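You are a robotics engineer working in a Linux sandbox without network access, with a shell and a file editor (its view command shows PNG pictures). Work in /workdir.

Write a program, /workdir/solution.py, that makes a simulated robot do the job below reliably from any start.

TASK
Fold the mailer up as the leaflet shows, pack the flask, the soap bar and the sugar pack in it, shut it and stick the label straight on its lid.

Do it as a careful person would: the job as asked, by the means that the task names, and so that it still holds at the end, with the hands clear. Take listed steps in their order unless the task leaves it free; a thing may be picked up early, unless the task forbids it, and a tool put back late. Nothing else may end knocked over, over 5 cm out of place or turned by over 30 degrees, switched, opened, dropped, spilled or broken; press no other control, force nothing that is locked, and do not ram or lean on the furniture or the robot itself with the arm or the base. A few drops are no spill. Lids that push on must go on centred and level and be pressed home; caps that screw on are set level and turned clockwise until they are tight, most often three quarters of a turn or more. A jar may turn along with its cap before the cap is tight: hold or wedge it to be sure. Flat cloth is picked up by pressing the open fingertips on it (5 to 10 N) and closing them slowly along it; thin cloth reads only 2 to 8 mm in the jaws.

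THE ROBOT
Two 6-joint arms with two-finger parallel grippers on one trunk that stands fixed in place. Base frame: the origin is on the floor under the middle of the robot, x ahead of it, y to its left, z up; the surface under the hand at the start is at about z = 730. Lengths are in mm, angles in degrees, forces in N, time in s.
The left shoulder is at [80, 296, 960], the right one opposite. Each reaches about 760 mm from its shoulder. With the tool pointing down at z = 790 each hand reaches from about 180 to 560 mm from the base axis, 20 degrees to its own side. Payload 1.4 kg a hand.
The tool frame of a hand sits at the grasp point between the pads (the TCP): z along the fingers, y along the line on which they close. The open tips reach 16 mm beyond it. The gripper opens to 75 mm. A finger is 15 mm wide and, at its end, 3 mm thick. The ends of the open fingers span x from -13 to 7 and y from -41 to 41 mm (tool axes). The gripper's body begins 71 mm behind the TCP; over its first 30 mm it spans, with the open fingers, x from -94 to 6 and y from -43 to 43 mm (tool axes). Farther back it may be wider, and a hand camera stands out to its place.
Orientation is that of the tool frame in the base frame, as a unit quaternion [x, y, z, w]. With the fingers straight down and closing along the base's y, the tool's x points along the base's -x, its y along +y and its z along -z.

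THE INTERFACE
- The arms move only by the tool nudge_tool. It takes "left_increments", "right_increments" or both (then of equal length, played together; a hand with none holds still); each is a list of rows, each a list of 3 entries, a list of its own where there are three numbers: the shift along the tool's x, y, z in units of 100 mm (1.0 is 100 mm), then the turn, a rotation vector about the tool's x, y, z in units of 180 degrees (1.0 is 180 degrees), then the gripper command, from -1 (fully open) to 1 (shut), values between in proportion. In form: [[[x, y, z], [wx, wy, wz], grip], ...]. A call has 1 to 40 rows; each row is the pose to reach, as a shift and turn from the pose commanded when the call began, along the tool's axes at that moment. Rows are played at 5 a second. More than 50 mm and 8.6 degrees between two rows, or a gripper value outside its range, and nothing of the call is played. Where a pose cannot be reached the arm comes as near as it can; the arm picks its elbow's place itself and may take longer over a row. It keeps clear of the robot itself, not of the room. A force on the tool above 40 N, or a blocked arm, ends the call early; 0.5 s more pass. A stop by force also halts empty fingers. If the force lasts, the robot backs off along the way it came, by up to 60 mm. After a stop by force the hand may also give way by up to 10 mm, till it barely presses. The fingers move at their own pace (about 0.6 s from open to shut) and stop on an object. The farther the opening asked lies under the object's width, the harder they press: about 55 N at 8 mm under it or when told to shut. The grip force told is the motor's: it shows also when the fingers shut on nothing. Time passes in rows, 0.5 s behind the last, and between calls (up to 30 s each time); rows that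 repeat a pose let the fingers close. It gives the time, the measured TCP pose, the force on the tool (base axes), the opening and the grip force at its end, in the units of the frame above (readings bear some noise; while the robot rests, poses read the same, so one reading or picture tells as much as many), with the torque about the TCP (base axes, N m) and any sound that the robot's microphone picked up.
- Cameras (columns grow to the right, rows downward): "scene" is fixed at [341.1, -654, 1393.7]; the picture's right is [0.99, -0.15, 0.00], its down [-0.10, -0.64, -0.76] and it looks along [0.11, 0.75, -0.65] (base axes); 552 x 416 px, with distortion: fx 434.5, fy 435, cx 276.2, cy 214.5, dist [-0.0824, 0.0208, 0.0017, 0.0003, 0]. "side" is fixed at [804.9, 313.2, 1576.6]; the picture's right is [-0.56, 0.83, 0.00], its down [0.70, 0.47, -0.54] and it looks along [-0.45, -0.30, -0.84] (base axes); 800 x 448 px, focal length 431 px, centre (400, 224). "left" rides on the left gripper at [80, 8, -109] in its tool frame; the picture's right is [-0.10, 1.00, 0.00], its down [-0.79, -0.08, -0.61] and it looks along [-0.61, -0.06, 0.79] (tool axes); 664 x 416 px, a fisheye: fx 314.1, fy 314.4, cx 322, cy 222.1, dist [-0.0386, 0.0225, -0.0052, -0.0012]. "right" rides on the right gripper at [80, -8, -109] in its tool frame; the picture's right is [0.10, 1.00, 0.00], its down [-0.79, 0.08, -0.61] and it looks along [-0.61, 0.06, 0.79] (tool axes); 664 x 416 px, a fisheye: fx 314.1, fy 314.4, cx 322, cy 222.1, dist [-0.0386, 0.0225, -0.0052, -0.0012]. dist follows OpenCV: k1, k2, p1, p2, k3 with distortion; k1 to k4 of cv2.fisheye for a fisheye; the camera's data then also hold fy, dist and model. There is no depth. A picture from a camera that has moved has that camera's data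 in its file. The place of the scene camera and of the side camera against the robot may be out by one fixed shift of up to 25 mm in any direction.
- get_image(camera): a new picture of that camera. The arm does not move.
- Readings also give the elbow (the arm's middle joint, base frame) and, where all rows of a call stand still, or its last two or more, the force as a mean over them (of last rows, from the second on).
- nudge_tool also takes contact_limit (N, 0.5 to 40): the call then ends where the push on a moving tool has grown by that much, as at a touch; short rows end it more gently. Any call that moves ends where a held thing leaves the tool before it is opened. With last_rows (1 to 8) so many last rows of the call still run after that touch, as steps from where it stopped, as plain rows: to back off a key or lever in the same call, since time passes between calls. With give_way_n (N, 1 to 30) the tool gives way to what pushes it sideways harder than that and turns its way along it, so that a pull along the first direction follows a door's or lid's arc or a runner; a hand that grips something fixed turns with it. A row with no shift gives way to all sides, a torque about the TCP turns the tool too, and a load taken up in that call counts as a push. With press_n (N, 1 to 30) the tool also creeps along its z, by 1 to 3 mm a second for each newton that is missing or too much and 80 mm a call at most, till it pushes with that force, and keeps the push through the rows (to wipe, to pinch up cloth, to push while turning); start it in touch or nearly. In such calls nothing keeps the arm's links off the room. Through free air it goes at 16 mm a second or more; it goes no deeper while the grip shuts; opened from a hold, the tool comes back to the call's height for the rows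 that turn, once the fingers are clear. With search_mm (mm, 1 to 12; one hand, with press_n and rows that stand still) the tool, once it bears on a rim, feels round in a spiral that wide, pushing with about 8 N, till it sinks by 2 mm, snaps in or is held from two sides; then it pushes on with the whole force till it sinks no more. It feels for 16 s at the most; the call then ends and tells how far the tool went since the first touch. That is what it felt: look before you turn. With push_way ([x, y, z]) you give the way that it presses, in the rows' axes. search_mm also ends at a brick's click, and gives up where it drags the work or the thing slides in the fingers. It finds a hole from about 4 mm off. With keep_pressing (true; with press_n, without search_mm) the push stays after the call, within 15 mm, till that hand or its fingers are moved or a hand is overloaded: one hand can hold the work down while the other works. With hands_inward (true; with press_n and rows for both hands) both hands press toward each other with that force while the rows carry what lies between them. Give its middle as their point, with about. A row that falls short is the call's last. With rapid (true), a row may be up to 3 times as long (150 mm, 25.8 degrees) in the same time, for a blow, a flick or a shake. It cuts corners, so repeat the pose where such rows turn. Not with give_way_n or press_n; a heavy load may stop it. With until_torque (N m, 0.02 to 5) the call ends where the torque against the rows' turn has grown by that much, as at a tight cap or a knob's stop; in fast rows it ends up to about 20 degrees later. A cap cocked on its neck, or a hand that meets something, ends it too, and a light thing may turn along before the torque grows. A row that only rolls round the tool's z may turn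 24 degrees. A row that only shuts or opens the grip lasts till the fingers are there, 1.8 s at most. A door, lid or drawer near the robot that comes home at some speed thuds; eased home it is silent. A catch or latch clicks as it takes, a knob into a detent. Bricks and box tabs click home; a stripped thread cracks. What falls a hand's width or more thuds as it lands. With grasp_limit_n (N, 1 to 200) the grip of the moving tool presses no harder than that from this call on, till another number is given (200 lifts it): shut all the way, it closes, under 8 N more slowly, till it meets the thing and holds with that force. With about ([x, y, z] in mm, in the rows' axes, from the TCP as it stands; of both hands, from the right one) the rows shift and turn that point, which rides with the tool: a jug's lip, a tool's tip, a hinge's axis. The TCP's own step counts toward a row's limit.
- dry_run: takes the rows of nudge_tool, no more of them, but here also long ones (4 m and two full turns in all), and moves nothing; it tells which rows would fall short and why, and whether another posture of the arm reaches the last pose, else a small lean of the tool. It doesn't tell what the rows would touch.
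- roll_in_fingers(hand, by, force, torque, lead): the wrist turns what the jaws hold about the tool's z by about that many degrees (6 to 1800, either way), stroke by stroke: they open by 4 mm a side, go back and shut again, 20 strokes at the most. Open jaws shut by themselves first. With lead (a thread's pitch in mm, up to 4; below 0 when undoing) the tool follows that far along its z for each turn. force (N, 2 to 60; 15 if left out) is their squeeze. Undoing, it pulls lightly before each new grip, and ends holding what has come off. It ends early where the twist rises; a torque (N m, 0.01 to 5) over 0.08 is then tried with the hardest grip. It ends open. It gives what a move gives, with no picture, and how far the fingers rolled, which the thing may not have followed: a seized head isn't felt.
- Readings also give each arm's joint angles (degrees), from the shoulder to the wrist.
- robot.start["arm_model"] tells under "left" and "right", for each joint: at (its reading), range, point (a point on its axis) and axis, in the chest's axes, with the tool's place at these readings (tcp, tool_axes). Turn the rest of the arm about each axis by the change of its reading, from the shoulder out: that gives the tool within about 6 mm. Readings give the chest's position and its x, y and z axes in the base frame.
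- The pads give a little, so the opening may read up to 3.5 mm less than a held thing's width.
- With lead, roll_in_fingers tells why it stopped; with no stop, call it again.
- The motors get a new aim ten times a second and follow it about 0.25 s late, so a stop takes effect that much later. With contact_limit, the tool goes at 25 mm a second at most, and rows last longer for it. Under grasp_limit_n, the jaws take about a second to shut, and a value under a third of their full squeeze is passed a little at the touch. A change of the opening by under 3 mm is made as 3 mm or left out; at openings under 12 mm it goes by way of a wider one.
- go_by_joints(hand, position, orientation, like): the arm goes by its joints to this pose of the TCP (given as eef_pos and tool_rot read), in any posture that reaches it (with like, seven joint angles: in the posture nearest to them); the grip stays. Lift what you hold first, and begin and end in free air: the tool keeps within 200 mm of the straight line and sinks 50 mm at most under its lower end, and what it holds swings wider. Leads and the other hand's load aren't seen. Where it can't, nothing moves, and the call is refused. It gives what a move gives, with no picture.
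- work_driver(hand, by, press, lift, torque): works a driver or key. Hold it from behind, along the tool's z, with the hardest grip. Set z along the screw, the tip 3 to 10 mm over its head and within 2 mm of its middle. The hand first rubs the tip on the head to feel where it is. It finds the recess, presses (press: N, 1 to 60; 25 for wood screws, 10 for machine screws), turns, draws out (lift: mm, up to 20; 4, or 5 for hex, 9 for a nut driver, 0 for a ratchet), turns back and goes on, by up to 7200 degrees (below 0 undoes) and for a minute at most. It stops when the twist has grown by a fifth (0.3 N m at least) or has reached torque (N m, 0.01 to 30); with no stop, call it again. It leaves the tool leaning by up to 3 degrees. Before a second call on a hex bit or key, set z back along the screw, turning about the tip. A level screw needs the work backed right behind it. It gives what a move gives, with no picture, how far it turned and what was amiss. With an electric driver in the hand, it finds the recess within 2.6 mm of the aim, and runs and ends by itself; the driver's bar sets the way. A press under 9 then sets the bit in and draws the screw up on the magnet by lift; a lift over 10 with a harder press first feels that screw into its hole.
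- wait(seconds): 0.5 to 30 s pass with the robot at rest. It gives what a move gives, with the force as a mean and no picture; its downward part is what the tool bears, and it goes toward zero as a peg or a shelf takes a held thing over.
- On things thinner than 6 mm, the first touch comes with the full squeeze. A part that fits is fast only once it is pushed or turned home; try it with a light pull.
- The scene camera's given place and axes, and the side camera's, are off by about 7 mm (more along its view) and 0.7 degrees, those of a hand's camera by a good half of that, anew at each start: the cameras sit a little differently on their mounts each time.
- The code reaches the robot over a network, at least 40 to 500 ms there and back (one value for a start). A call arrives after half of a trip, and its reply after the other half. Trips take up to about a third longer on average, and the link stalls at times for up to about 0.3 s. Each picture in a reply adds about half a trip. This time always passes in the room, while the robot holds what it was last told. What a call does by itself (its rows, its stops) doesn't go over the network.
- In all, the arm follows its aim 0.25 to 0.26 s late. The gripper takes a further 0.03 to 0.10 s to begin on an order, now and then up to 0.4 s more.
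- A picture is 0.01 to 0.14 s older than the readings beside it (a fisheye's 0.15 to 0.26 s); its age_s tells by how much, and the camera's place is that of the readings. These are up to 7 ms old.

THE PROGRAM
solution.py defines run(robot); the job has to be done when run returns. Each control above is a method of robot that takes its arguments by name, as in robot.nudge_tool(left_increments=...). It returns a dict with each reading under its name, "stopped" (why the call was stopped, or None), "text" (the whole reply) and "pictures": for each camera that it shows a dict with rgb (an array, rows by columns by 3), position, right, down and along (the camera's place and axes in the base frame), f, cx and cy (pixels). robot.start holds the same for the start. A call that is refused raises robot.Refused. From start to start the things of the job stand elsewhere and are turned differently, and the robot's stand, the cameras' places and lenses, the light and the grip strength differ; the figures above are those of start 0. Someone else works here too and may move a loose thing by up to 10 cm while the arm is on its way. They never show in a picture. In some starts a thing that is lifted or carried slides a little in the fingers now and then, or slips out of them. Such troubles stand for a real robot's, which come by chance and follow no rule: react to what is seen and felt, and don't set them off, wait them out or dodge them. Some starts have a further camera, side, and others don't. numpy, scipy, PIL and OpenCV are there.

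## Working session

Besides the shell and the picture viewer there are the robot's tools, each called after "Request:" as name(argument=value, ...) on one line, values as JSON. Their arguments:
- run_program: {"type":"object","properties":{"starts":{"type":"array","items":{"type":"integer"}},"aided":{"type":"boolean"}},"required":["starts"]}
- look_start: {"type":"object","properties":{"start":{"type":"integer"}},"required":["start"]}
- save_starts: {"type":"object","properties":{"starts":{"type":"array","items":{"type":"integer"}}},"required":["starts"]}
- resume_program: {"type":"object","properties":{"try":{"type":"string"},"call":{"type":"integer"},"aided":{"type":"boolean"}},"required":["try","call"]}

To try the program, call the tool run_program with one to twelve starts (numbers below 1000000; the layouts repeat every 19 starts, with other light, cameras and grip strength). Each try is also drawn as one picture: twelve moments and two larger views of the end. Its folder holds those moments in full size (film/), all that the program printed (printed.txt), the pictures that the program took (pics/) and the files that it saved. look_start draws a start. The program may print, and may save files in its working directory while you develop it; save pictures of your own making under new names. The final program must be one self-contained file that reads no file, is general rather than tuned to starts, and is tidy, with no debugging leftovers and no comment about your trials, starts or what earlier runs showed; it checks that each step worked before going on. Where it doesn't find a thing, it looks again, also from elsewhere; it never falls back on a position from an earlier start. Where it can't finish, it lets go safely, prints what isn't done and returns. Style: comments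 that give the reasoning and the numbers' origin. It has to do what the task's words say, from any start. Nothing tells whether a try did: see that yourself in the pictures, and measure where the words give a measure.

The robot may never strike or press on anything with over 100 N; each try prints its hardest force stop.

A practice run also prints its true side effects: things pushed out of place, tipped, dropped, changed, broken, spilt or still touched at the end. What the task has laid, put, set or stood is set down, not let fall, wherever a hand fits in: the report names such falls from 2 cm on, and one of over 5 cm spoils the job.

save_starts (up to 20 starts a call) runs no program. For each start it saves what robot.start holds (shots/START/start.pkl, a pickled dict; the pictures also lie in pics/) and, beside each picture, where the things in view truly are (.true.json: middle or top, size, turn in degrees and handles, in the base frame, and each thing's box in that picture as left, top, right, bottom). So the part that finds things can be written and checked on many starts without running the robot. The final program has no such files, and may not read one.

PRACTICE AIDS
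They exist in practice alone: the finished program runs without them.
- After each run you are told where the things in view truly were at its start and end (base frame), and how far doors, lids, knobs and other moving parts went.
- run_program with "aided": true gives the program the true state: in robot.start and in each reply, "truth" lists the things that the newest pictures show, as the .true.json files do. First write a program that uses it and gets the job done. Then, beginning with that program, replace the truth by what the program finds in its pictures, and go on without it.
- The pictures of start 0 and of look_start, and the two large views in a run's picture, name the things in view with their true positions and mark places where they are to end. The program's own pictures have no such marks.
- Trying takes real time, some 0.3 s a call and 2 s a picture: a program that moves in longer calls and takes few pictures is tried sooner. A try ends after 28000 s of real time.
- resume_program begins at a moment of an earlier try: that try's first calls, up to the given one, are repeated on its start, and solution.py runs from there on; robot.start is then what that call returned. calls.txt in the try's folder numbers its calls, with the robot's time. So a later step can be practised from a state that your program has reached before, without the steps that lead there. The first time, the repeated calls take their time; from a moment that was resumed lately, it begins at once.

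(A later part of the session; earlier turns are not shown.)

```bash
cd /workdir && export OMP_NUM_THREADS=1; cat > tools/chain.py <<'E'
"""chain.py RUN lo hi: widths, forces and the side chains' true angles, call by call"""
import sys; sys.path.insert(0,'/workdir/tools')
from lib import *
run,lo,hi=sys.argv[1],int(sys.argv[2]),int(sys.argv[3]); S=states(run); last=None
for n in range(max(lo,min(S)),min(hi,max(S))+1):
    a,ex,r,nm,kw=S[n]
    if 'left_grip_width' not in r: continue
    s=' '.join(f"{h[0]}:w{r[h+'_grip_width']:.1f} f{r[h+'_grip_force']:.0f} [{a.get(h+' outer',0):.1f} {a.get(h+' top',0):.1f} {a.get(h+' inner',0):.1f} e{a.get(h+' front ear',0):.0f} {a.get(h+' back ear',0):.0f}]" for h in HANDS)+f" F{a.get('front',0):.1f} B{a.get('back',0):.1f}"
    if s!=last or 'heard' in r['text']: print(n,'l' if 'left_increments' in kw else 'r',s,r.get('heard') or '')
    last=s
E
python3 tools/chain.py 61 0 999; echo; python3 tools/chain.py 63 0 999 | tail -32; grep -n "def log\b\|def log(" -A12 tools/lib.py
```

```text
421 r l:w1.9 f56 [26.8 53.5 9.9 e99 90] r:w25.0 f0 [30.0 52.2 13.6 e98 93] F0.0 B0.0 
422 r l:w2.2 f56 [26.8 53.5 9.9 e99 90] r:w44.2 f0 [30.0 52.2 13.6 e98 93] F0.0 B0.0 
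427 r l:w2.2 f56 [26.8 53.5 9.9 e99 90] r:w2.2 f56 [30.0 52.2 13.6 e91 90] F0.0 B0.0 
428 l l:w30.4 f0 [26.8 53.5 9.9 e99 90] r:w2.2 f56 [30.0 52.2 13.6 e90 90] F0.0 B0.0 
431 l l:w74.9 f0 [26.8 53.5 9.9 e99 90] r:w2.2 f55 [30.0 52.2 13.6 e90 90] F0.0 B86.4 
433 l l:w74.9 f0 [26.8 53.5 9.9 e99 90] r:w2.2 f56 [30.0 52.2 13.6 e90 90] F0.0 B86.4 
434 l l:w74.9 f0 [47.1 71.8 21.2 e99 90] r:w2.2 f56 [30.0 52.2 13.6 e90 90] F0.0 B86.4 
435 l l:w74.9 f0 [48.6 74.7 23.1 e99 90] r:w2.2 f56 [30.0 52.2 13.6 e90 90] F0.0 B86.4 
436 l l:w65.9 f1 [55.1 70.6 23.4 e99 90] r:w2.2 f56 [30.0 52.2 13.6 e90 90] F0.0 B86.4 
437 l l:w57.3 f1 [72.5 63.3 19.5 e99 90] r:w2.2 f56 [30.0 52.2 13.6 e90 90] F0.0 B86.4 
438 l l:w48.6 f1 [88.6 61.0 18.5 e99 90] r:w2.2 f56 [30.0 52.2 13.6 e91 91] F0.0 B86.4 
439 l l:w51.2 f0 [88.3 71.0 35.6 e96 90] r:w2.2 f56 [30.0 52.2 13.6 e91 91] F0.0 B86.4 
440 l l:w37.8 f1 [88.0 76.7 61.3 e89 90] r:w2.2 f56 [30.0 52.2 13.7 e92 92] F0.0 B86.4 
441 l l:w19.2 f2 [88.9 77.3 87.9 e89 90] r:w2.2 f55 [30.0 52.2 13.7 e92 92] F0.0 B86.4 
442 l l:w13.8 f26 [89.6 73.8 98.1 e90 90] r:w2.2 f56 [30.0 52.2 13.7 e92 92] F0.0 B86.4 
443 r l:w12.8 f26 [89.9 71.6 101.7 e90 90] r:w2.6 f14 [30.0 52.2 13.7 e93 93] F0.0 B86.4 
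444 r l:w11.8 f22 [89.9 70.4 104.2 e90 90] r:w2.9 f10 [30.0 52.2 13.7 e93 92] F0.0 B86.4 
445 l l:w9.0 f18 [90.0 69.7 110.3 e90 90] r:w2.9 f10 [30.0 52.2 13.7 e93 92] F0.0 B86.4 
446 l l:w9.3 f18 [89.7 79.4 100.9 e90 90] r:w2.9 f10 [30.0 52.2 13.7 e93 93] F0.0 B86.4 
447 l l:w9.3 f18 [89.7 80.2 100.1 e90 90] r:w2.9 f10 [30.0 52.2 13.7 e93 93] F0.0 B86.4 click, click
448 l l:w10.6 f1 [89.7 81.4 99.0 e90 90] r:w2.9 f10 [29.9 52.2 13.7 e92 92] F0.0 B86.4 

488 r l:w29.4 f0 [89.7 78.9 100.3 e90 0] r:w29.8 f0 [89.6 79.3 0.0 e90 0] F0.0 B0.0 
489 l l:w0.0 f44 [89.7 78.9 100.3 e90 90] r:w29.8 f0 [89.6 79.3 0.0 e90 0] F90.2 B83.3 
491 l l:w0.0 f43 [89.7 78.9 100.3 e90 90] r:w29.8 f0 [89.6 79.3 0.0 e90 0] F90.2 B83.3 
493 l l:w0.0 f43 [89.7 79.2 100.1 e90 90] r:w29.8 f0 [89.6 79.3 0.0 e90 0] F90.1 B83.3 
494 l l:w0.0 f44 [89.7 80.3 99.0 e90 90] r:w29.8 f0 [89.6 79.3 0.0 e90 0] F90.1 B85.8 click, click
495 l l:w0.0 f44 [89.6 80.3 99.0 e90 90] r:w29.8 f0 [89.6 79.3 0.0 e90 0] F90.1 B85.9 
496 l l:w0.0 f43 [89.6 80.3 99.0 e90 90] r:w29.8 f0 [89.6 79.3 0.0 e90 0] F90.1 B85.9 
497 l l:w0.0 f43 [89.6 80.3 99.0 e90 90] r:w29.8 f0 [89.6 79.5 0.0 e90 0] F90.1 B85.9 
499 r l:w0.0 f43 [89.6 80.3 99.0 e90 90] r:w0.0 f42 [89.6 79.5 99.7 e90 90] F90.1 B85.9 
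501 r l:w0.0 f43 [89.6 80.3 99.0 e90 90] r:w0.0 f43 [89.6 79.5 99.7 e90 90] F90.1 B85.9 
502 r l:w0.0 f44 [89.6 80.3 99.0 e90 90] r:w0.0 f43 [89.6 79.5 99.7 e90 90] F90.1 B85.9 
503 r l:w0.0 f43 [89.6 80.3 99.0 e90 90] r:w0.0 f43 [89.6 79.5 99.7 e90 90] F90.1 B85.9 
504 r l:w0.0 f43 [89.6 80.3 99.0 e90 90] r:w0.0 f43 [89.6 80.4 98.9 e90 90] F90.1 B89.2 click, click
505 r l:w0.0 f43 [89.6 80.3 99.0 e90 90] r:w0.0 f43 [89.6 80.4 98.9 e90 90] F90.1 B89.3 
8:def log(run):
9-    return pickle.load(open(folder(run)+'/log.pkl','rb'))
10-def save(im,name='a'): cv2.imwrite(f'/workdir/v/{name}.png',np.ascontiguousarray(im[...,::-1] if im.ndim==3 else im))
11-def sheet(ims,n):
12-    h=max(i.shape[0] for i in ims); w=max(i.shape[1] for i in ims)
13-    ims=[np.pad(i,((0,h-i.shape[0]),(0,w-i.shape[1]),(0,0))) for i in ims]
14-    ims+=[ims[0]*0]*(-len(ims)%n)
15-    return np.vstack([np.hstack(ims[i:i+n]) for i in range(0,len(ims),n)])
16-def bot_from(run,mark):
17-    def build(o):
18-        if isinstance(o,tuple) and len(o)==3 and isinstance(o[0],str) and o[0]=='OBJ':
19-            x=object.__new__(globals()[o[1]]); x.__dict__.update({k:build(v) for k,v in o[2].items()}); return x
20-        if isinstance(o,dict): return {k:build(v) for k,v in o.items()}
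```

```bash
cd /workdir && export OMP_NUM_THREADS=1; python3 tools/chain.py 62 434 999 | sed 's/ e[0-9]* [0-9]*//g' ; cat src/arm.py | sed -n 1,122p
```

```text
434 l l:w74.9 f0 [26.8 53.5 9.9] r:w2.2 f56 [16.5 51.8 14.0] F79.9 B86.1 
435 l l:w74.9 f0 [45.7 71.1 20.9] r:w2.2 f56 [16.5 51.8 14.0] F79.9 B86.1 
436 l l:w74.9 f0 [48.1 74.9 23.3] r:w2.2 f56 [16.5 51.8 14.0] F79.9 B86.1 
437 l l:w65.3 f1 [53.9 71.0 23.4] r:w2.2 f56 [16.5 51.8 14.0] F79.9 B86.1 
438 l l:w57.3 f0 [72.8 62.6 19.1] r:w2.2 f56 [16.5 51.8 14.0] F79.9 B86.1 
439 l l:w48.6 f1 [87.9 60.8 18.3] r:w2.2 f56 [16.5 51.8 14.0] F79.9 B86.1 
440 l l:w51.5 f1 [90.2 71.4 30.2] r:w2.2 f56 [16.5 51.8 14.0] F79.9 B86.1 
441 l l:w38.1 f1 [90.2 68.6 66.5] r:w2.2 f56 [16.5 51.8 14.0] F79.9 B86.1 
442 l l:w18.2 f3 [89.0 67.2 97.2] r:w2.2 f56 [16.6 51.8 14.0] F79.9 B86.1 
443 l l:w8.6 f56 [89.9 70.1 109.9] r:w2.2 f56 [16.6 51.8 14.0] F79.9 B86.1 
444 l l:w8.6 f34 [89.9 70.1 109.9] r:w2.2 f56 [16.6 51.8 14.0] F79.9 B86.1 
446 r l:w8.6 f34 [89.9 70.3 109.8] r:w29.4 f0 [16.5 51.8 14.1] F79.9 B86.1 
447 r l:w8.6 f34 [90.0 70.6 109.5] r:w2.6 f24 [16.7 51.8 14.1] F79.9 B86.1 
448 r l:w8.6 f34 [90.0 70.6 109.5] r:w2.6 f25 [16.7 51.8 14.1] F79.9 B86.1 
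449 l l:w9.0 f13 [90.0 70.5 109.6] r:w2.6 f24 [16.7 51.8 14.1] F79.9 B86.1 
450 l l:w9.0 f13 [90.0 70.6 109.5] r:w2.6 f24 [16.7 51.8 14.1] F79.9 B86.1 
452 l l:w9.0 f14 [90.0 71.8 108.3] r:w2.6 f24 [16.7 51.8 14.1] F79.9 B86.1 
453 l l:w9.0 f20 [89.9 73.6 106.6] r:w2.6 f25 [16.7 51.8 14.1] F79.9 B86.1 
454 l l:w9.0 f20 [89.9 74.2 106.0] r:w2.6 f23 [16.7 51.8 14.1] F79.9 B86.1 
455 l l:w29.8 f0 [89.8 74.5 104.6] r:w2.6 f24 [16.7 51.8 14.1] F79.9 B86.1 
456 l l:w8.6 f56 [89.8 74.8 105.4] r:w2.6 f24 [16.7 51.8 14.1] F79.9 B86.1 
459 r l:w8.6 f56 [89.8 74.8 105.4] r:w30.1 f0 [16.7 51.8 14.1] F79.9 B86.1 
460 r l:w8.6 f56 [89.8 74.8 105.5] r:w30.1 f0 [16.7 51.8 14.1] F91.2 B86.1 
461 r l:w8.6 f56 [89.8 74.7 105.5] r:w74.6 f0 [16.7 51.8 14.1] F91.1 B86.1 
464 r l:w8.6 f57 [89.8 74.7 105.6] r:w74.6 f0 [44.6 67.6 30.0] F91.1 B86.1 
465 r l:w8.6 f56 [89.8 74.7 105.6] r:w74.6 f0 [48.2 68.9 31.4] F91.1 B86.1 
466 r l:w8.6 f55 [89.8 74.7 105.6] r:w65.6 f0 [53.4 65.0 31.2] F91.1 B86.1 
467 r l:w8.6 f57 [89.8 74.7 105.6] r:w57.0 f0 [72.7 57.9 25.9] F91.1 B86.1 
468 r l:w8.6 f56 [89.8 74.6 105.6] r:w48.3 f0 [89.6 54.8 23.7] F91.1 B86.1 
469 r l:w8.6 f56 [89.8 74.6 105.6] r:w51.5 f0 [85.3 75.7 35.7] F91.1 B86.1 
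470 r l:w8.6 f56 [89.9 74.6 105.6] r:w37.8 f1 [88.1 84.6 53.6] F91.1 B86.1 
471 r l:w8.6 f56 [89.9 74.7 105.6] r:w18.2 f1 [89.0 85.9 79.6] F91.1 B86.1 
472 r l:w8.6 f56 [90.4 75.6 104.7] r:w16.3 f51 [89.0 83.2 83.9] F91.1 B86.1 
473 r l:w8.6 f56 [90.4 75.5 104.8] r:w15.7 f48 [89.0 81.4 86.6] F91.1 B86.1 
474 r l:w8.6 f56 [90.3 75.2 105.1] r:w15.4 f45 [89.1 79.7 89.2] F91.1 B86.1 
475 r l:w8.6 f56 [90.2 75.0 105.3] r:w14.7 f42 [89.1 78.0 91.7] F91.1 B86.1 
476 r l:w8.6 f56 [89.8 74.6 105.6] r:w9.0 f34 [89.7 78.3 102.0] F91.1 B86.1 
477 r l:w8.6 f56 [89.8 74.6 105.7] r:w9.0 f34 [89.7 78.7 101.7] F91.1 B86.1 
478 r l:w8.6 f56 [89.8 74.6 105.7] r:w9.0 f34 [89.7 78.8 101.5] F91.1 B86.1 
479 l l:w8.6 f56 [89.8 74.6 105.7] r:w9.0 f34 [89.7 78.9 101.4] F91.1 B86.1 
480 l l:w29.4 f0 [89.7 77.4 101.8] r:w9.0 f34 [89.7 79.3 101.0] F91.1 B86.1 
481 l l:w29.4 f0 [89.7 78.1 101.1] r:w9.0 f34 [89.7 79.5 100.8] F90.2 B86.1 
482 l l:w29.4 f0 [89.7 78.1 100.5] r:w9.0 f34 [89.7 79.7 100.7] F90.2 B83.3 
484 r l:w29.4 f0 [89.7 78.1 100.3] r:w29.8 f0 [89.6 79.3 99.9] F90.2 B83.3 
486 r l:w29.4 f0 [89.7 78.9 100.3] r:w29.8 f0 [89.6 79.3 99.9] F90.2 B83.3 


# ---------------------------------------------------------------- the arms

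# What lies between a motor reading and the true pose of hand and camera: name, number of values,
# their spread. The task gives "some millimetres and mostly 2 to 6 degrees" for their sum.
ARM_ERRORS = (('zero', 6, (1.5, 1.5, 1.5, 3, 3, 3)),     # joint zeros, degrees
              ('gain', 6, 0.7),                          # degrees per radian of travel
              ('sag', 6, (0.01, 0.05, 0.1, 0.6, 0.6, 0.01)),   # degrees per N m of gravity
              ('play', 6, 0.07),                         # degrees behind the motor, beyond 0.1
              ('foot', 6, (6, 6, 4, 0.8, 0.8, 0.01)),    # the arm's mount on the trunk
              ('links', 4, 1.2),                         # mm
              ('mount', 6, (3, 3, 4, 0.4, 0.4, 0.4)))    # the camera on the hand
STIFFNESS = np.array([80, 80, 80, 10, 10, 10])            # N m per radian, from force against lag
STRAIGHT = np.array([0, 0, 90, 0, 90, 0.0])               # upper arm upright, the rest pointing ahead
ARM_SPREAD = np.concatenate([np.broadcast_to(s, n) for _, n, s in ARM_ERRORS])
ARM_SPLIT = np.cumsum([n for _, n, _ in ARM_ERRORS])[:-1]


class Arm:
    """Kinematics of one arm, and what it was last told and last read."""
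    USED = [0, 1, 3, 4, 5, 6]       # the model's third joint is a dummy

    def __init__(self, start, hand):
        self.hand = hand
        model = start['arm_model'][hand]
        chest = np.array(start['chest position'], float)
        self.at = np.array(model['at'])[self.USED]
        self.range = np.array(model['range'])[self.USED]
        self.point = np.array(model['point'])[self.USED] + chest
        self.axis = unit(np.array(model['axis'])[self.USED])
        self.home = pose(model['tcp'] + chest, Rotation.from_matrix(np.array(model['tool_axes']).T).as_matrix())
        self.lens = inv(self.home) @ Picture(hand, start['pictures'][hand]).given
        self.errors = np.zeros(len(ARM_SPREAD))
        self.q = self.at.copy()             # motor readings
        self.told = self.at.copy()          # the command, as joint angles
        self.adrift = True                  # the command is only roughly known
        self.goal = self.at.copy()          # where the last move was meant to end
        self.way = np.zeros(6)              # which way each joint last ran
        # How far each joint stays behind its command, running backwards and forwards (degrees).
        self.lag = np.array([[0.45, 1.55, 1.05, 0.75, 0.78, 0.7], [0.45, 1.25, 0.75, 0.75, 0.78, 0.7]])
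        self.opening = self.width = 75.0
        self.squeeze = 0.0
        self.push = np.zeros(6)             # the part of the command that only makes force
        self.load = np.zeros((0, 3))        # points of what the hand carries, in the tool frame
        self.straight = self.chain(STRAIGHT)

    def chain(self, q):
        T = np.eye(4)
        points, axes = np.empty((6, 3)), np.empty((6, 3))
        for j in range(6):
            points[j] = T[:3, :3] @ self.point[j] + T[:3, 3]
            axes[j] = T[:3, :3] @ self.axis[j]
            T = T @ turn_about(self.point[j], self.axis[j], q[j] - self.at[j])
        return T @ self.home, points, axes

    def read_pose(self, q):
        """The pose that the robot itself reckons for these joint angles."""
        return self.chain(q)[0]

    def true_pose(self, q=None, way=None, errors=None):
        q = self.q if q is None else q
        way = self.way if way is None else way
        zero, gain, sag, play, foot, links, _ = np.split(self.errors if errors is None else errors, ARM_SPLIT)
        T, p, a = self.chain(q)
        # Rough link weights (N) are enough: they only shape the sag, whose size is fitted.
        weights = np.array([0, 12, 10, 4.5, 4, 7.5])
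        centres = np.array([p[0], (p[1] + p[2]) / 2, (p[2] + p[3]) / 2, p[4], p[5], apply(T, [-38, 0, -100])])
        arms = (np.cumsum((weights[:, None] * centres)[::-1], 0)[::-1] - np.cumsum(weights[::-1])[::-1, None] * p) / 1000
        torque = arms[:, 0] * a[:, 1] - arms[:, 1] * a[:, 0]
        T, p, a = self.chain(q + zero + gain * np.radians(q - self.at) + sag * torque - (0.1 + play) * way)
        T[:3, 3] += links[:3] @ unit(p[2:5] - p[1:4]) + links[3] * a[1]
        return pose(p[0]) @ twist(foot) @ pose(-p[0]) @ T

    def camera(self, q=None, way=None, errors=None):
        errors = self.errors if errors is None else errors
        return self.true_pose(q, way, errors) @ self.lens @ twist(errors[-6:])

    def give(self, q, force, point):
        """How far the command has to lie beyond q (degrees) for this point of the tool to exert this force."""
        T, p, a = self.chain(q)
        return np.degrees(np.cross(a, apply(T, point) - p) @ force / 1000 / STIFFNESS)

    def inverse(self, T):
        """Joint angles of the faultless arm for pose T, in closed form: a turning base, three
        parallel joints, and two wrist joints whose axes cross."""
        T0, p, a = self.straight
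        wrist = np.array([p[4, 0], p[4, 1], p[5, 2]])
        w = apply(T, apply(inv(T0), wrist)) - p[0]
        bearing = np.degrees(np.arctan2(w[1], w[0]))
        R = rot('z', -bearing) @ T[:3, :3] @ T0[:3, :3].T
        dip, swing = np.arctan2(-R[2, 0], R[0, 0]), np.arcsin(np.clip(R[1, 0], -1, 1))
        roll = np.arctan2(-R[1, 2], R[1, 1])
        # In the arm's plane, as complex numbers: forwards is real, upwards imaginary.
        upper, fore, last = [complex(d[0], d[2]) for d in (p[2] - p[1], p[3] - p[2], wrist - p[3])]
        to = complex(np.hypot(w[0], w[1]) - (p[1, 0] - p[0, 0]), w[2] - (p[1, 2] - p[0, 2])) - last * np.exp(-1j * dip)
        cosine = (abs(to) ** 2 - abs(upper) ** 2 - abs(fore) ** 2) / (2 * abs(upper * fore))
        bend = np.arccos(np.clip(cosine, -1, 1)) - np.clip(3 * (cosine - 1), 0, 1)      # out of reach: the elbow bends back
        elbow = bend - np.angle(upper / fore)
        shoulder = np.angle((upper + fore * np.exp(-1j * elbow)) / to)
        q = np.degrees([np.radians(bearing) * a[0, 2], shoulder, elbow, dip - shoulder - elbow, swing * a[4, 2], roll * a[5, 0]])
        return wrap(q) + STRAIGHT

    def solve(self, T, rounds=3):
        """Motor angles that truly give pose T; they may lie beyond the joints' ranges."""
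        wanted = self.inverse(T)
        q = wanted - self.errors[:6]
        for _ in range(rounds if self.leeway(q) > -10 else 0):
            q = q + wrap(wanted - self.inverse(self.true_pose(q, 0)))
        return q

    def leeway(self, q):
        """Degrees to the nearest joint limit, less the friction lead; the elbow is straight at 14."""
        return min((q - self.range[:, 0]).min() - 2, (self.range[:, 1] - q).min() - 2, q[2] - 24)

    def take_reading(self, reply):
        q = np.array(reply[self.hand + '_joint angles'], float)[self.USED]
        self.way = np.clip(self.way + (q - self.q) / 0.15, -1, 1)
        self.q = q
        self.width = reply[self.hand + '_grip_width']
        self.squeeze = reply[self.hand + '_grip_force']
        self.force = np.array(reply[self.hand + '_force'], float)
```

```bash
cd /workdir && for n in 0 2 3 4 8 11 12 13; do echo -n "$n: "; grep -o "fw=[0-9.]*\|DONE [789]" runs/081_start$n/log.txt | sed 's/fw=//' | awk '{x=$0; if (x!~/DONE/) x=sprintf("%.0f",x); if (x!=l) printf "%s ", x; l=x}' | cut -c1-150; echo; done; python3 tools/lg.py 81:5 295 580 | cut -c1-170 | head -50
```

```text
0: 0 2 26 43 75 79 DONE 7 83 DONE 8 80 82 DONE 9 80 79 78 80 91 88 

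2: 2 11 32 74 78 DONE 7 83 82 DONE 8 78 82 DONE 9 78 

3: 12 32 75 78 DONE 7 83 82 83 DONE 8 78 83 82 83 DONE 9 78 77 91 88 87 88 

4: 8 30 68 77 DONE 7 83 82 DONE 8 77 82 81 82 DONE 9 78 77 91 78 

8: 6 24 43 45 46 68 76 80 DONE 7 83 DONE 8 83 82 DONE 9 80 

11: 20 32 69 75 77 DONE 7 77 82 DONE 8 77 82 83 82 DONE 9 77 

12: 3 21 41 75 80 DONE 7 82 DONE 8 80 82 DONE 9 80 89 88 83 

13: 2 26 42 46 77 DONE 7 82 83 82 DONE 8 77 82 DONE 9 77 

[295] look r 242  ri~64  M287,-40,732 -83 riw=66
[295] DONE 6 raise_panel 18s
[295] ck ear left left 0 1 1.0
[307] front panel left -85 1 30 45 0.9
[319] look l 163  fr~22  M349,-50,732 -81
[331] look l 157  fr~23  M348,-50,732 -81
[343] look l 162  fr~23  M347,-50,732 -81
[355] look l 153  fr~23  M348,-49,732 -81
[367] look l 157  fr~23  M348,-50,732 -81
[379] look l 158  fr~23  M348,-49,732 -81
[391] look l 159  fr~23  M347,-50,732 -81
[403] look l 162  fr~23  M347,-49,732 -82
[411] ODD ['stopped in row 4 (left hand): the force on the tool passed its limit a']
[411] Trouble with raising the front wall: the left hand was stopped (stopped in row 4 (left hand): the force on the tool passed its limit at 40 N (the readings are from 
[422] look ls 555  fr~2 ba~-0 li~-0 tu~-0  M350,-50,732 -81 lbe=96
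[427] front panel left -85 1 30 45 1.0
[440] look l 160  fr~22  M349,-50,732 -81
[452] look l 156  fr~22  M348,-51,732 -81
[464] look l 162  fr~22  
[476] look l 157  fr~22  M347,-51,732 -82
[488] look l 164  fr~22  M346,-51,732 -82
[500] look l 163  fr~22  M345,-51,732 -82
[512] look l 156  fr~22  M345,-52,732 -82
[524] look l 155  fr~22  M344,-51,732 -82
[536] look l 154  fr~22  M344,-52,732 -82
[548] look l 157  fr~22  M343,-52,732 -82
[560] look l 162  fr~22  M342,-52,732 -83
[572] look l 164  fr~22  
[572] Trouble with raising the front wall: the front panel does not stay up
[577] look ls 528  fr~0 ba~-0 li~0 tu~-0  
```

```bash
cd /workdir && for n in 11 13; do echo == $n; a=$(grep "DONE 7" runs/081_start$n/log.txt | sed 's/\[\([0-9]*\)\].*/\1/'); python3 tools/lg.py 81:$n $a $((a+125)) | grep -v RESCUE | cut -c1-170 | head -34; done
```

```text
== 11
[382] look l 170  fr~84  M318,14,732 -72 fw=77
[382] DONE 7 raise_panel 20s
[382] front wall right 30 34 1
[394] look rs 524  WRONG rt-5/0 M321,16,732 -84 lbe=97
[394] front wall right 72 34 1
[400] left front ear 90 30 10 0.7
[401] ODD ['left hand out of reach, approached as far as the arm can: row 15 (row ']
[401] Trouble with creasing the left end: the left hand was stopped (out of reach)
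[411] look ls 678  fr~74 ba~0 li~0 tu~-0 WRONG fr70/77 lbe90/97 M328,17,732 -83
[416] look rs 619  WRONG fr71/77 lbe90/97 
[416] front wall right 72 34 1
[418] look r 310   
[422] left front ear 90 30 10 0.7
[424] look l 216  WRONG fr74/82 lbe92/97 M333,18,732 -83 fw=82
[428] look l 281  lfe~99  M334,18,732 -84 lfe=99
[428] left side 10 1
[430] look l 276  WRONG fr75/82 lbe92/97 
[439] look l 288 off[-4 -1 -0] lo~37 lt~0 li~39 WRONG fr77/82 lbe92/97 M334,18,732 -83 liw=42 low=36 lwt=-2
[439] left side 0 1
[441] look l 265  WRONG lbe92/97 
[451] look l 261  lo~30 lt~52 li~19 WRONG li14/57 lt46/1 lo20/27 lbe92/97 M336,15,732 -84 liw=57 low=27 lwt=1
[453] DONE 8 crease_end 18s
[453] front wall left 72 34 1
[456] look l 248  WRONG lo20/27 lbe92/97 fw=77
[460] right front ear 90 30 0 0.3
[462] look r 250  WRONG fr76/82 fw=82
[466] look r 294  rfe~99 WRONG fr77/82 M337,16,732 -84 rfe=99
[466] right side 10 1
[468] look r 301  WRONG fr74/82 
[477] look r 274  ro~37 rt~0 ri~39 WRONG fr76/83 M336,15,732 -84 riw=41 row=36 rwt=-2
[479] look r 294  WRONG fr74/83 
[489] look r 251  ro~30 rt~52 ri~19 WRONG fr74/82 rt45/1 ri15/60 M340,21,732 -82 riw=60 row=21 rwt=1
[491] DONE 9 crease_end 9s
[494] find soap 0.77 [1 1 0]
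== 13
[333] look r 149  fr~84  M330,-3,732 -116 fw=77
[333] DONE 7 raise_panel 25s
[333] front wall left 30 34 1
[345] front wall right 72 26 0.7
[352] left front ear 90 30 10 0.1
[354] look l 262  WRONG fr75/82 M316,-1,732 -97 fw=82
[358] look l 279  lfe~99 WRONG fr75/83 M316,-2,732 -97 lfe=99
[358] left side 10 1
[360] look l 298  WRONG fr73/83 
[369] look l 259  lo~37 lt~0 li~39 WRONG fr75/83 M315,-2,732 -97 liw=44 low=36 lwt=-2
[369] left side 0 1
[371] look l 258   
[376] ODD ['stopped in row 10 (left hand): the held thing left the tool; the comma']
[382] look l 254  lo~30 lt~52 li~19 WRONG li19/61 lt46/1 lo18/24 M318,-8,732 -98 liw=61 low=24 lwt=1
[384] DONE 8 crease_end 16s
[384] front wall left 65 34 0.9
[391] look l 241  WRONG lo18/24 M319,-8,732 -98 fw=77
[400] look ls 392   M309,10,732 -89
[400] front wall left 72 34 1
[406] right front ear 90 30 10 0.6
[412] look r 268  rfe~99  M315,12,732 -89 fw=82 rfe=98
[412] right side 0 0.9
[423] look r 267  ro~37 rt~0 ri~39  M314,10,732 -89 riw=40 row=37 rwt=-2
[423] right side 10 1
[435] look r 288  ro~30 rt~52 ri~19  M313,11,732 -90 riw=19 row=32 rwt=50
[437] DONE 9 crease_end 19s
[440] find suga 0.85 [-0 -0 0]
[440] ee place for the sugar pack [500 317] 0.1
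[440] sugar pack left -90 25 1
[451] find suga 0.38 [-3 -1 0]
[451] front wall left 65 34 1.0
```

```bash
cd /workdir && sed -n 20,200p tools/lib.py | cut -c1-170; cat tools/sites.py | head -20 | cut -c1-220; grep -n "BOUNDS\|^ITEMS" -A1 src/find.py src/shape.py | head
```

```text
        if isinstance(o,dict): return {k:build(v) for k,v in o.items()}
        return o
    b=build(pickle.load(open(folder(run)+f'/mark_{mark}.pkl','rb'))[1]); b.tracker.arms=b.arms; return b
def set_state(b,ex):
    b.tracker.x=ex['x'].copy()
    for h in HANDS:
        a=b.arms[h]; a.q=ex[h]['q']; a.way=ex[h]['way']; a.errors=ex['x'][b.tracker.block[h]]
def up(b):
    b.__class__=globals().get('Packer',Folder); b.things=getattr(b,'things',{})
    for a in b.arms.values(): a.straight=a.chain(STRAIGHT); a.load=np.zeros((0,3)); a.push=getattr(a,'push',np.zeros(6))
    return b
def why(b,hand,T,opening=0,beside=None,card=None,tip=None):
    a=b.arms[hand]; q=a.solve(T,0); read,true=b.posture(hand,T,opening,tip); free=true[2*len(ROUGH_FINGER):]
    v=dict(joint=a.leeway(q),plat=np.min(np.maximum(read[:,0]-168,read[:,2]-900)-read[:,3]),table=np.min(free[:,2]-free[:,3])-738)
    if beside is not None: v.update(guard=distance(read,beside[0])-35,arms=distance(true,beside[1])-15)
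    if card is not None: v['card']=np.min(card.query(free[:,:3])[0]-free[:,3]-4)
    for n,t in b.things.items(): v[n[:5]]=np.min(t.distance(true[:,:3])-true[:,3]-8)
    return f"{hand[0]} q{q.round().astype(int)} "+' '.join(f'{k}={x:.0f}' for k,x in v.items() if x<30)
def nearest(b,hand,T,opening,angles=None,n=3):
    """which panels are nearest to which part of the hand (tool coords)"""
    true=b.posture(hand,T,opening)[1]; out=[]
    for name in PANELS:
        pts=card_points(b.tracker.M,{**b.tracker.angles,**(angles or {})},[name]); dd=cKDTree(pts).query(true[:,:3])[0]-true[:,3]-1.5; k=dd.argmin()
        out.append((dd[k],name,apply(inv(T),true[k,:3]).round().astype(int).tolist()))
    return ' '.join(f'{nm}:{d:.0f}{p}' for d,nm,p in sorted(out)[:n])
def states(run):
    """(call, true angles, extras, reply) after each call"""
    L=log(run); n0=int(open(folder(run)+'/solution.py').read().split('\nN0 = ')[-1].split('\n')[0]); st={}; out={}
    names={'mailer front wall': 'front', 'mailer back wall': 'back', 'mailer lid': 'lid', 'mailer tuck flap': 'tuck'}
    for s in HANDS: names.update({f'mailer {s} {a}': f'{s} {c}' for a, c in (('inner wall', 'inner'), ('outer wall', 'outer'), ('wall top', 'top'), ('front ear', 'front e
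    for i,(nm,kw,r,ex) in enumerate(L):
        for t in r.get('truth') or []:
            if t['name'] in names: st[names[t['name']]]=t['now']
        out[n0+i]=(dict(st),ex,r,nm,kw)
    return out
def force(b,hand,told,q,point=TIP):
    a=b.arms[hand]; T,p,ax=a.chain(q); J=np.cross(ax,apply(T,point)-p)/1000; tau=np.radians(told-q)*STIFFNESS; w=1/(np.radians(a.lag.mean(0))*STIFFNESS)
    return np.linalg.lstsq(J*w[:,None],tau*w,rcond=None)[0]
def stiffness(b,hand,q,point=TIP):
    a=b.arms[hand]; T,p,ax=a.chain(q); J=np.cross(ax,apply(T,point)-p)/1000; return J.T@np.diag(1/STIFFNESS)@J*1000
def truths(run):
    L=log(run); T={}; out=[]
    for l in L:
        for t in l[2].get('truth') or []: T[t['name']]=t
        out.append(dict(T))
    return out
_G={}
def gains_of(run):
    n=folder(run).split('start')[-1]
    if n not in _G:
        st=pickle.load(open(f'/workdir/shots/{n}/start.pkl','rb')); _G[n]={}
        m=[t for t in json.load(open(glob.glob(f'/workdir/shots/{n}/pics/*scene.true.json')[0]))['things'] if t['name']=='mailer'][0]
        for c in ('scene','left','right'): _G[n][c]=white_balance(Picture(c,st['pictures'][c]),card_points(pose([*m['centre'][:2],TABLE],rot('z',m['yaw'])),{}))
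    return _G[n]
def looks(run,need='P'):
    """(call, bot set to that moment, picture, extras, truth) for each picture of a run"""
    L=log(run); b=up(bot_from(run,'end')); b.gains=getattr(b,'gains',None) or gains_of(run); TT=truths(run); w={}
    n0=int(open(folder(run)+'/solution.py').read().split('\nN0 = ')[-1].split('\n')[0])
    for i,(nm,kw,r,ex) in enumerate(L):
        for h in HANDS: w[h]=r.get(h+'_grip_width',w.get(h))
        if nm=='get_image' and need in ex:
            set_state(b,ex)
            for h in HANDS: b.arms[h].width=w[h]
            if 'P' in ex: b.tracker.P=ex['P'].copy(); b.tracker.x=ex['x0'].copy()
            yield n0+i,b,b.picture(kw['camera'],r['pictures'][kw['camera']]),ex,TT[i]
def overlay(p,tr,mask=True):
    im=np.clip(p.colour,0,255).astype(np.uint8).copy()
    if mask:
        im[is_card(cv2.blur(p.colour,(3,3))),0]=230; im[p.covered>0,2]=160
    poses=panel_poses(tr.M,tr.angles)
    for n in PANELS: cv2.polylines(im,[np.int32(p.project(apply(poses[n],RIMS[n]))[0]*8)],True,(0,255,0),1,cv2.LINE_AA,3)
    return np.ascontiguousarray(im[::-1,::-1]) if p.name in HANDS else im
def small(im,k=0.62): return cv2.resize(im,None,fx=k,fy=k,interpolation=cv2.INTER_AREA)
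def layout(n):
    T={}
    for f in glob.glob(f'/workdir/shots/{n}/pics/*.true.json'):
        for t in json.load(open(f))['things']: T[t['name']]=t
    return T
def tpose(t): return pose([*t['centre'][:2],TABLE],rot('z',t['yaw']))
"""the sites that the rehearsal picks in each layout, with what stays tight"""
import sys,time; sys.path.insert(0,'/workdir/tools')
from lib import *
from multiprocessing import Pool
FOOT={0:727,1:671,2:679,3:685,4:747,5:673,6:670,7:676,8:612,9:625,10:727,11:651,12:670,13:625,14:696,15:636,16:642,17:691,18:670}
class R:
    start=pickle.load(open('/workdir/shots/12/start.pkl','rb'))
class F(Rehearsal):
    def choose(s,options,rating,what):
        o=super().choose(options,rating,what); sc=rating(*o)
        if sc<LIM:
            hand,keys,beside,cards,but=s.last; res=[]
            for i,(k,c) in enumerate(zip(keys,cards or [None]*len(keys))):
                a=s.arms[hand]; q=a.solve(k[0],0); read,true=s.posture(hand,*k); free=true[2*len(ROUGH_FINGER):]
                j=np.minimum(q-a.range[:,0],a.range[:,1]-q).argmin(); pl=np.maximum(read[:,0]-168,read[:,2]-900)-read[:,3]
                v={f'j{j}={q[j]:.0f}' if q[2]>30 else 'reach':(a.leeway(q)-1.5)*1.5,f'plat{apply(inv(k[0]),true[pl.argmin(),:3]).round().astype(int).tolist()}':pl.min(),'table':np.min(free[:,2]-free[:,3])-738}
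                if beside is not None: v.update(guard=distance(read,beside[0])-35)
                if c is not None: v['card']=np.min(c.query(free[:,:3])[0]-free[:,3]-4)
                for n,t in s.things.items():
                    if n not in but: v[n[:5]]=np.min(t.distance(true[:,:3])-true[:,3]-8)
src/find.py:42:BOUNDS = {'flask': ((-46.5, -22, -20), (46.5, 22, 0)), 'soap bar': ((-37, -23, -20), (37, 23, 0)),
src/find.py-43-          'sugar pack': ((-35, -24, -20), (35, 24, 0)), 'label': ((-60, -23, -75), (60, 118, 0))}
src/find.py:44:ITEMS = ('soap bar', 'sugar pack', 'flask')
src/find.py-45-LEAFLET_FOOT = (((-240, 240, -30, 0), WOOD, 0), ((-210, 210, 0, 30), PAPER, 0))
--
src/find.py:118:    finds = [match(picture, LOOKS[name], pose([*middle, TABLE - BOUNDS[name][0][2]]), 290, 5, np.arange(0.0, 360, 12))
src/find.py-119-             for picture in pictures for middle in middles]
```

```bash
cd /workdir && for r in 59 60 61; do echo == $r; python3 tools/lg.py $r | sed 's/\[[-0-9 ]*\]\[[-0-9 ]*\]//' | cut -c1-110 | grep "fw=\|bw=\|ODD\|Fail\|Error" | head -22; done; sed -n '/^def experiment/,$p' runs/061_start12/solution.py | head -40; sed -n '/def hold_ears/,/def [a-z_]*(self, side, [a-z]*, Y/p' runs/061_start12/solution.py | head -30
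```

```text
== 59
== 60
[342] look left 183 274 [359 9 -93] {'front': 92} M348,7,732 -93 fw=82 lbe=100 rbe=100 riw=40
[350] l  f0.0 M347,6,731 -93 fw=98
[351] l  f5.3 M348,6,731 -93 fw=138 lfe=-4 rfe=-4
[353] l  f0.0 M348,7,731 -93 fw=83 lfe=-0 rfe=-0
== 61
[423] look right 201 402 [394 5 -91] {} M380,3,732 -91 bw=87 fw=80 lbe=90 lfe=99 liw=10 low=27 lwt=54 rbe=93 r
[440] l  f0.7 M377,1,731 -89 fw=82 lfe=89 liw=61 lwt=77 rbe=92
[443] r  f14.2 bw=91 liw=102 lwt=72 rfe=93
[447] ODD ['heard: click, click']
[447] l  f17.9 fw=86
[448] ODD ['stopped in row 3 (left hand): the force on the tool passed its limit a']
def experiment(d):
    aid(); b = upgrade(d.restore()); d.verbose = True
    pitch = b.hold_ears('right'); d.mark('held')
    b.roll('left'); d.mark('rolled')
    b.go('right', b.ears_pose('right', pitch, 4), push=-8 * UP, hold=6, grasp_limit_n=12)
    b.go('right', b.ears_pose('right', pitch, 10), push=-12 * UP, hold=6); d.mark('drawn')
    L = here(b, 'left')
    b.go('left', L, opening=[7.5], grasp_limit_n=200, hold=5)
    b.go('left', pose(-8 * UP) @ L, push=-15 * UP, hold=5)
    b.go('left', pose(-8 * UP) @ L, push=-25 * UP, hold=5)
    b.go('left', pose(-8 * UP) @ L, opening=[11], push=-5 * UP, hold=5)
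    b.go('left', pose(-8 * UP) @ L, opening=[0], hold=5)
    b.go('left', pose(-8 * UP) @ L, opening=[11], hold=5)
    b.go('left', pose(-8 * UP) @ L, opening=[30], hold=5)
    def hold_ears(self, side):
        """The ends of a side's two ears meet. One pinch across both holds the front and the back wall."""
        def rating(pitch):
            T = self.ears_pose(side, pitch)
            return self.rate(side, [(T @ pose([0, 0, -80]), 44), (T, 44)], self.posture(other(side)), [self.card()] * 2)

        pitch, = self.choose([(40,), (35,), (30,)], rating, f'the {side} ears')
        self.pinch(side, lambda: self.ears_pose(side, pitch), 44, 55, 80)
        self.let_go(other(side), 30, 90)
        self.go(side, self.ears_pose(side, pitch), push=-10 * UP)
        return pitch

    # ------------------------------------------------------------ rolling a side

    # The two fingertips' way, as distance from the box's middle and height: the leading one pushes the side up
    # and then folds the inner wall over and down, the other keeps the outer wall upright.
    ROLL = (((180, 80), (223, 19)), ((117, 81), (160, 20)), ((101, 86), (143, 26)), ((91, 93), (129, 39)), ((80, 90), (115, 45)),
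            ((71, 82), (101, 44)), ((62, 66), (102, 34)), ((70, 42), (106, 30)), ((86, 34), (106, 32)), ((95, 32), (105, 32)))

    def roll_path(self, side, pitch, Y):
```

```bash
cd /workdir && sed -n '/def seat/,/def [a-z_]*(self, [a-z]*, /p' runs/062_start12/solution.py | head -14;  sed -n '/^def experiment/,$p' runs/062_start12/solution.py | head -30; ALL=1 python3 tools/calls.py 62 470 477 2>&1 | tail -8; cat src/track.py | sed -n '/^class Tracker/,$p'
```

```text
def seat(b, h):
    L = b.here(h); n = b.clicks
    b.go(h, L, opening=[7.5], grasp_limit_n=200, hold=5)
    for f in (8, 14, 20, 26):
        if b.clicks < n + 2: b.go(h, L, push=-f * UP, hold=5)
    b.go(h, L)
def experiment(d):
    aid(); b = upgrade(d.restore()); d.verbose = True
    pitch = b.hold_back_ear('right'); d.mark('held')
    b.roll('left'); d.mark('rolled')
    b.go('left', b.here('left'), opening=[5.5], hold=4)
    b.draw_down('right', 'front', pitch); d.mark('drawn')
    seat(b, 'left'); d.mark('seated')
    b.go('left', b.here('left'), opening=[30], hold=5); b.go('left', b.here('left'), opening=[0], hold=5); b.go('left', b.here('left'), push=-10 * UP)
def experiment(d):
    aid(); b = upgrade(d.restore()); d.verbose = True
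    pitch = b.hold_back_ear('right'); d.mark('held')
    b.roll('left'); d.mark('rolled')
    b.go('left', b.here('left'), opening=[5.5], hold=4)
    b.draw_down('right', 'front', pitch); d.mark('drawn')
    seat(b, 'left'); d.mark('seated')
    b.go('left', b.here('left'), opening=[30], hold=5); b.go('left', b.here('left'), opening=[0], hold=5); b.go('left', b.here('left'), push=-10 * UP)
    b.let_go('right', 30, 90)
    b.roll('right'); d.mark('rolled2'); seat(b, 'right')
    for h in HANDS: b.let_go(h, 30, 90); b.park(h); b.look(h, 5)
    b.look('scene')
470 r 87,-20,34 w38 M376,5,-91 lbe=90 lo=90 rfe=90 lfe=90 lt=75 li=106 ri=54 ro=88 rt=85 rbe=89 ba=86 fr=91
471 r 95,-21,33 w18 ri=80
472 r 95,-21,37 w16 ri=84
473 r 95,-21,37 w16 ri=87 rt=81
474 r 95,-21,36 w15 ri=89
475 r 97,-22,35 w15 ri=92 rt=78
476 r 100,-24,31 w9 ri=102
477 r 99,-25,31 w9
class Tracker:
    """A Kalman filter over the arms' errors, the fixed cameras' errors and the mailer's state."""

    def __init__(self, arms):
        self.arms = arms
        spreads = {'left': ARM_SPREAD, 'right': ARM_SPREAD,
                   'scene': [14, 14, 16, 0.7, 0.7, 0.7], 'mailer': [100, 100, 0.01, 0.01, 0.01, 20] + [0.01] * len(CREASES)}
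        ends = np.cumsum([len(s) for s in spreads.values()])
        self.block = {name: np.arange(end - len(s), end) for (name, s), end in zip(spreads.items(), ends)}
        self.x = np.zeros(ends[-1])
        self.P = np.diag(np.concatenate(list(spreads.values())) ** 2)

    @staticmethod
    def unpack(y):
        M = pose([y[0], y[1], TABLE + y[2]], rot('z', y[5]) @ from_rotvec(np.radians([y[3], y[4], 0])))
        return M, dict(zip(CREASES, y[6:]))

    @property
    def M(self):
        return self.unpack(self.x[self.block['mailer']])[0]

    @property
    def angles(self):
        return self.unpack(self.x[self.block['mailer']])[1]

    def expect(self, index, value, spread):
        """Forget what was known of one number of the state."""
        self.P[index, :] = self.P[:, index] = 0
        self.P[index, index] = spread ** 2
        self.x[index] = value

    def put(self, M):
        """The mailer has been moved to this pose."""
        self.x[self.block['mailer'][[0, 1, 5]]] = *M[:2, 3], yaw(M)

    def loosen(self, moved, changed, spread=3):
        """The mailer may have moved by about so many mm, and these creases are now expected at these angles, give or take the spread."""
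        mailer = self.block['mailer']
        self.P[mailer[[0, 1, 5]], mailer[[0, 1, 5]]] += np.array([moved, moved, moved / 2]) ** 2
        for crease, angle in changed.items():
            self.expect(mailer[6 + CREASES.index(crease)], angle, spread)

    def camera(self, picture):
        """The camera's expected pose, and how it changes with the state."""
        name, block = picture.name, self.block[picture.name]
        H = np.zeros((6, len(self.x)))
        if name in HANDS:
            def place(errors):
                return self.arms[name].camera(picture.q, picture.way, errors)
        else:
            def place(errors):
                return picture.given @ twist(errors)
        C = place(self.x[block])
        for i, step in zip(block, np.eye(len(block)) * 0.01):
            H[:, i] = untwist(inv(C) @ place(self.x[block] + step)) / 0.01
        return C, H

    def edge_points(self, y, C, chosen, height):
        """Border points in the camera's frame; y holds the camera's correction and the mailer's state."""
        poses = np.array(list(panel_poses(*self.unpack(y[6:])).values()))
        T = (inv(C @ twist(y[:6])) @ poses)[EDGE_PANEL[chosen]]
        return np.einsum('nij,nj->ni', T[:, :3], np.c_[EDGE_AT[chosen], height, np.ones(len(chosen))])

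    def outline(self, y, C, picture):
        """The border points that should stand against something other than card."""
        poses = panel_poses(*self.unpack(y[6:]))
        T = np.array(list(poses.values()))[EDGE_PANEL]
        camera = C @ twist(y[:6])
        eye = camera[:3, 3]
        above = np.einsum('ni,ni->n', eye - T[:, :3, 3], T[:, :3, 2]) > CARD / 2
        height = np.where(above, CARD, 0)
        pts = np.einsum('nij,nj->ni', T[:, :3], np.c_[EDGE_AT, height, np.ones(len(T))])
        out = np.einsum('nij,nj->ni', T[:, :3, :2], EDGE_OUT)
        uv, ok = picture.project(pts, camera)
        along = unit(picture.project(pts + np.cross(out, T[:, :3, 2]), camera)[0] - uv)
        normal = np.c_[along[:, 1], -along[:, 0]]
        normal *= np.sign(np.einsum('ni,ni->n', picture.project(pts + out, camera)[0] - uv, normal))[:, None]
        reach = np.linalg.norm(pts - eye, axis=1)
        ok &= first_hit(poses, eye, pts - out * 0.5)[0] > reach - 6
        ok &= first_hit(poses, eye, eye + picture.rays(uv + 2.5 * normal) @ camera[:3, :3].T)[1] < 0
        ok &= ~profiles(picture.covered, uv, normal, np.array([-2.0, 2.0])).any(1)
        chosen = np.flatnonzero(ok)
        return chosen, height[chosen], uv[chosen], normal[chosen]

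    @staticmethod
    def find_edges(picture, uv, normal, reach):
        """Offsets (px) along the normals to the nearest strong step from card to something else."""
        limit = np.ceil(reach.max()) + 3
        s = np.arange(-limit, limit + 0.1, 0.5)
        colour = profiles(picture.colour, uv, normal, s)
        red, blue = colour[..., 0], colour[..., 2]
        warmth = (red - blue) / (red + blue + 10)
        drop = -2 * gaussian_filter1d(red - 1.1 * blue, 1.5, axis=1, order=1)
        good = (np.roll(warmth, 5, 1) > 0.16) & (np.roll(warmth, -4, 1) < 0.14) & (np.abs(s) <= reach[:, None])
        good &= profiles(picture.covered, uv, normal, s) == 0
        score = np.where(good, drop, 0) * np.exp(-0.5 * (s / reach[:, None]) ** 2)
        k = np.clip(score.argmax(1), 1, len(s) - 2)
        i = np.arange(len(k))
        a, b, c = drop[i, k - 1], drop[i, k], drop[i, k + 1]
        return s[k] + 0.5 * np.clip(0.5 * (a - c) / np.minimum(a - 2 * b + c, -1e-6), -1, 1), score[i, k] > 3

    def search(self, pictures, creases):
        """Turn these creases, and shift and turn the mailer unless it is held, till its silhouette best covers
        the card in the pictures. Tells whether that has changed anything."""
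        held = any(arm.squeeze > 10 and 1 < arm.width < 20 for arm in self.arms.values())
        free = [6 + CREASES.index(name) for name in creases] + ([] if held else [0, 1, 5])
        mailer = self.block['mailer']
        y0, y = self.x[mailer], self.x[mailer]
        doubt = np.diag(np.linalg.inv(self.P))[mailer] ** -0.5
        doubt[[0, 1, 5]] = np.hypot(doubt[[0, 1, 5]], (2, 2, 1))
        # A pixel counts by its width in mm, which makes an error of one pixel cost the same in every camera.
        votes = [np.float32(np.where(is_card(cv2.blur(p.colour, (3, 3))), 1.0, p.covered - 1.0)
                            * np.linalg.norm(p.T[:3, 3] - self.M[:3, 3]) / p.f[0]) for p in pictures]

        def score(y):
            poses = panel_poses(*self.unpack(y))
            rims = [apply(poses[name], RIMS[name]) for name in PANELS]
            agreement = sum(np.vdot(vote, silhouette(p, rims)) for p, vote in zip(pictures, votes))
            return agreement - 60 * np.log1p(((y - y0) / doubt) ** 2).sum()

        for _ in range(8):
            before = y
            for k in sorted(free):
                steps = np.array([2, 4, 7, 11, 16, 24, 36, 54, 80]) / (2 if k == 5 else 1)
                trials = [y + step * np.eye(len(y))[k] for step in (*steps, *-steps)]
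                y = max([y] + [trial for trial in trials if k < 6 or -8 < trial[k] < 150], key=score)
            if y is before:
                break
        self.x[mailer] = y
        self.P[mailer, mailer] += (y - y0) ** 2
        return np.abs(y - y0).max() > 2

    def update(self, pictures, creases=()):
        """Take these pictures in, starting from what was expected or, if more edges then fit, from the result of a search.
        Returns how many edge points fit."""
        # Panels that stand get nudged by the hands, so they never become quite certain.
        for k in self.block['mailer'][6:]:
            if self.x[k] > 10 and self.P[k, k] < 6:
                self.P[k, k] += 1
        trials = [(copy.copy(self), [copy.copy(picture) for picture in pictures]) for _ in range(2)]
        for trial, _ in trials:
            trial.x, trial.P = self.x.copy(), self.P.copy()
        if not trials[1][0].search(pictures, creases):
            del trials[1]
        counts = [sum(map(trial.observe, copies)) for trial, copies in trials]
        best = int(counts[-1] > counts[0] + 8)
        self.adopt(trials[best][0].x, trials[best][0].P)
        return counts[best]

    def adopt(self, x, P):
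        self.x, self.P = x, (P + P.T) / 2
        for hand in HANDS:
            self.arms[hand].errors = x[self.block[hand]]

    def observe(self, picture):
        """Fit the model's edges to a picture and take the result into the state. Returns the points that fit."""
        name = picture.name
        C, H = self.camera(picture)
        mailer = self.block['mailer']
        H = np.vstack([H, np.eye(len(self.x))[mailer]])
        y0 = np.r_[np.zeros(6), self.x[mailer]]
        prior = H @ self.P @ H.T
        if name in HANDS:
            prior[:6, :6] += np.diag([0.4] * 3 + [0.1] * 3) ** 2      # what the arm model leaves over
        firmness = np.linalg.inv(prior)
        y, spread = np.r_[untwist(inv(C) @ picture.T), y0[6:]], prior
        for shrink in (1, 0.6, 0.35, 0.2, 0.1, 0.05, 0.02, 0, 0):
            chosen, height, uv, normal = self.outline(y, C, picture)
            if len(chosen) < 10:
                return 0
            J = np.array([np.einsum('ni,ni->n', picture.pixels(self.edge_points(y + d, C, chosen, height))[0] - uv, normal)
                          for d in np.eye(len(y)) * 0.01]).T / 0.01
            doubt = np.sqrt(np.einsum('ni,ij,nj->n', J, prior, J))
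            # An edge is found to within a pixel, and the model has it right to within half a millimetre.
            blur = np.maximum(1, 0.5 * picture.f[0] / np.linalg.norm(self.edge_points(y, C, chosen, height), axis=1))
            reach = 2 * np.maximum(shrink * np.minimum(doubt, 22), blur)
            offset, found = self.find_edges(picture, uv, normal, reach)
            step = np.zeros(len(y))
            for _ in range(6):
                weight = found / (1 + ((offset - J @ step) / (reach / 4)) ** 2) / (reach / 2) ** 2
                spread = np.linalg.inv(J.T @ (J * weight[:, None]) + firmness)
                step = spread @ (J.T @ (weight * offset) - firmness @ (y - y0))
            y = y + step
        fitting = int(np.sum(found & (np.abs(offset - J @ step) < blur)))
        picture.T = C @ twist(y[:6])
        picture.fit = (fitting, len(chosen), (y - y0) @ firmness @ (y - y0), y[:6])
        if fitting < 0.3 * len(chosen):
            return 0
        gain = self.P @ H.T @ firmness
        self.adopt(self.x + gain @ (y - y0), self.P - gain @ (prior - spread) @ gain.T)
        return fitting
```

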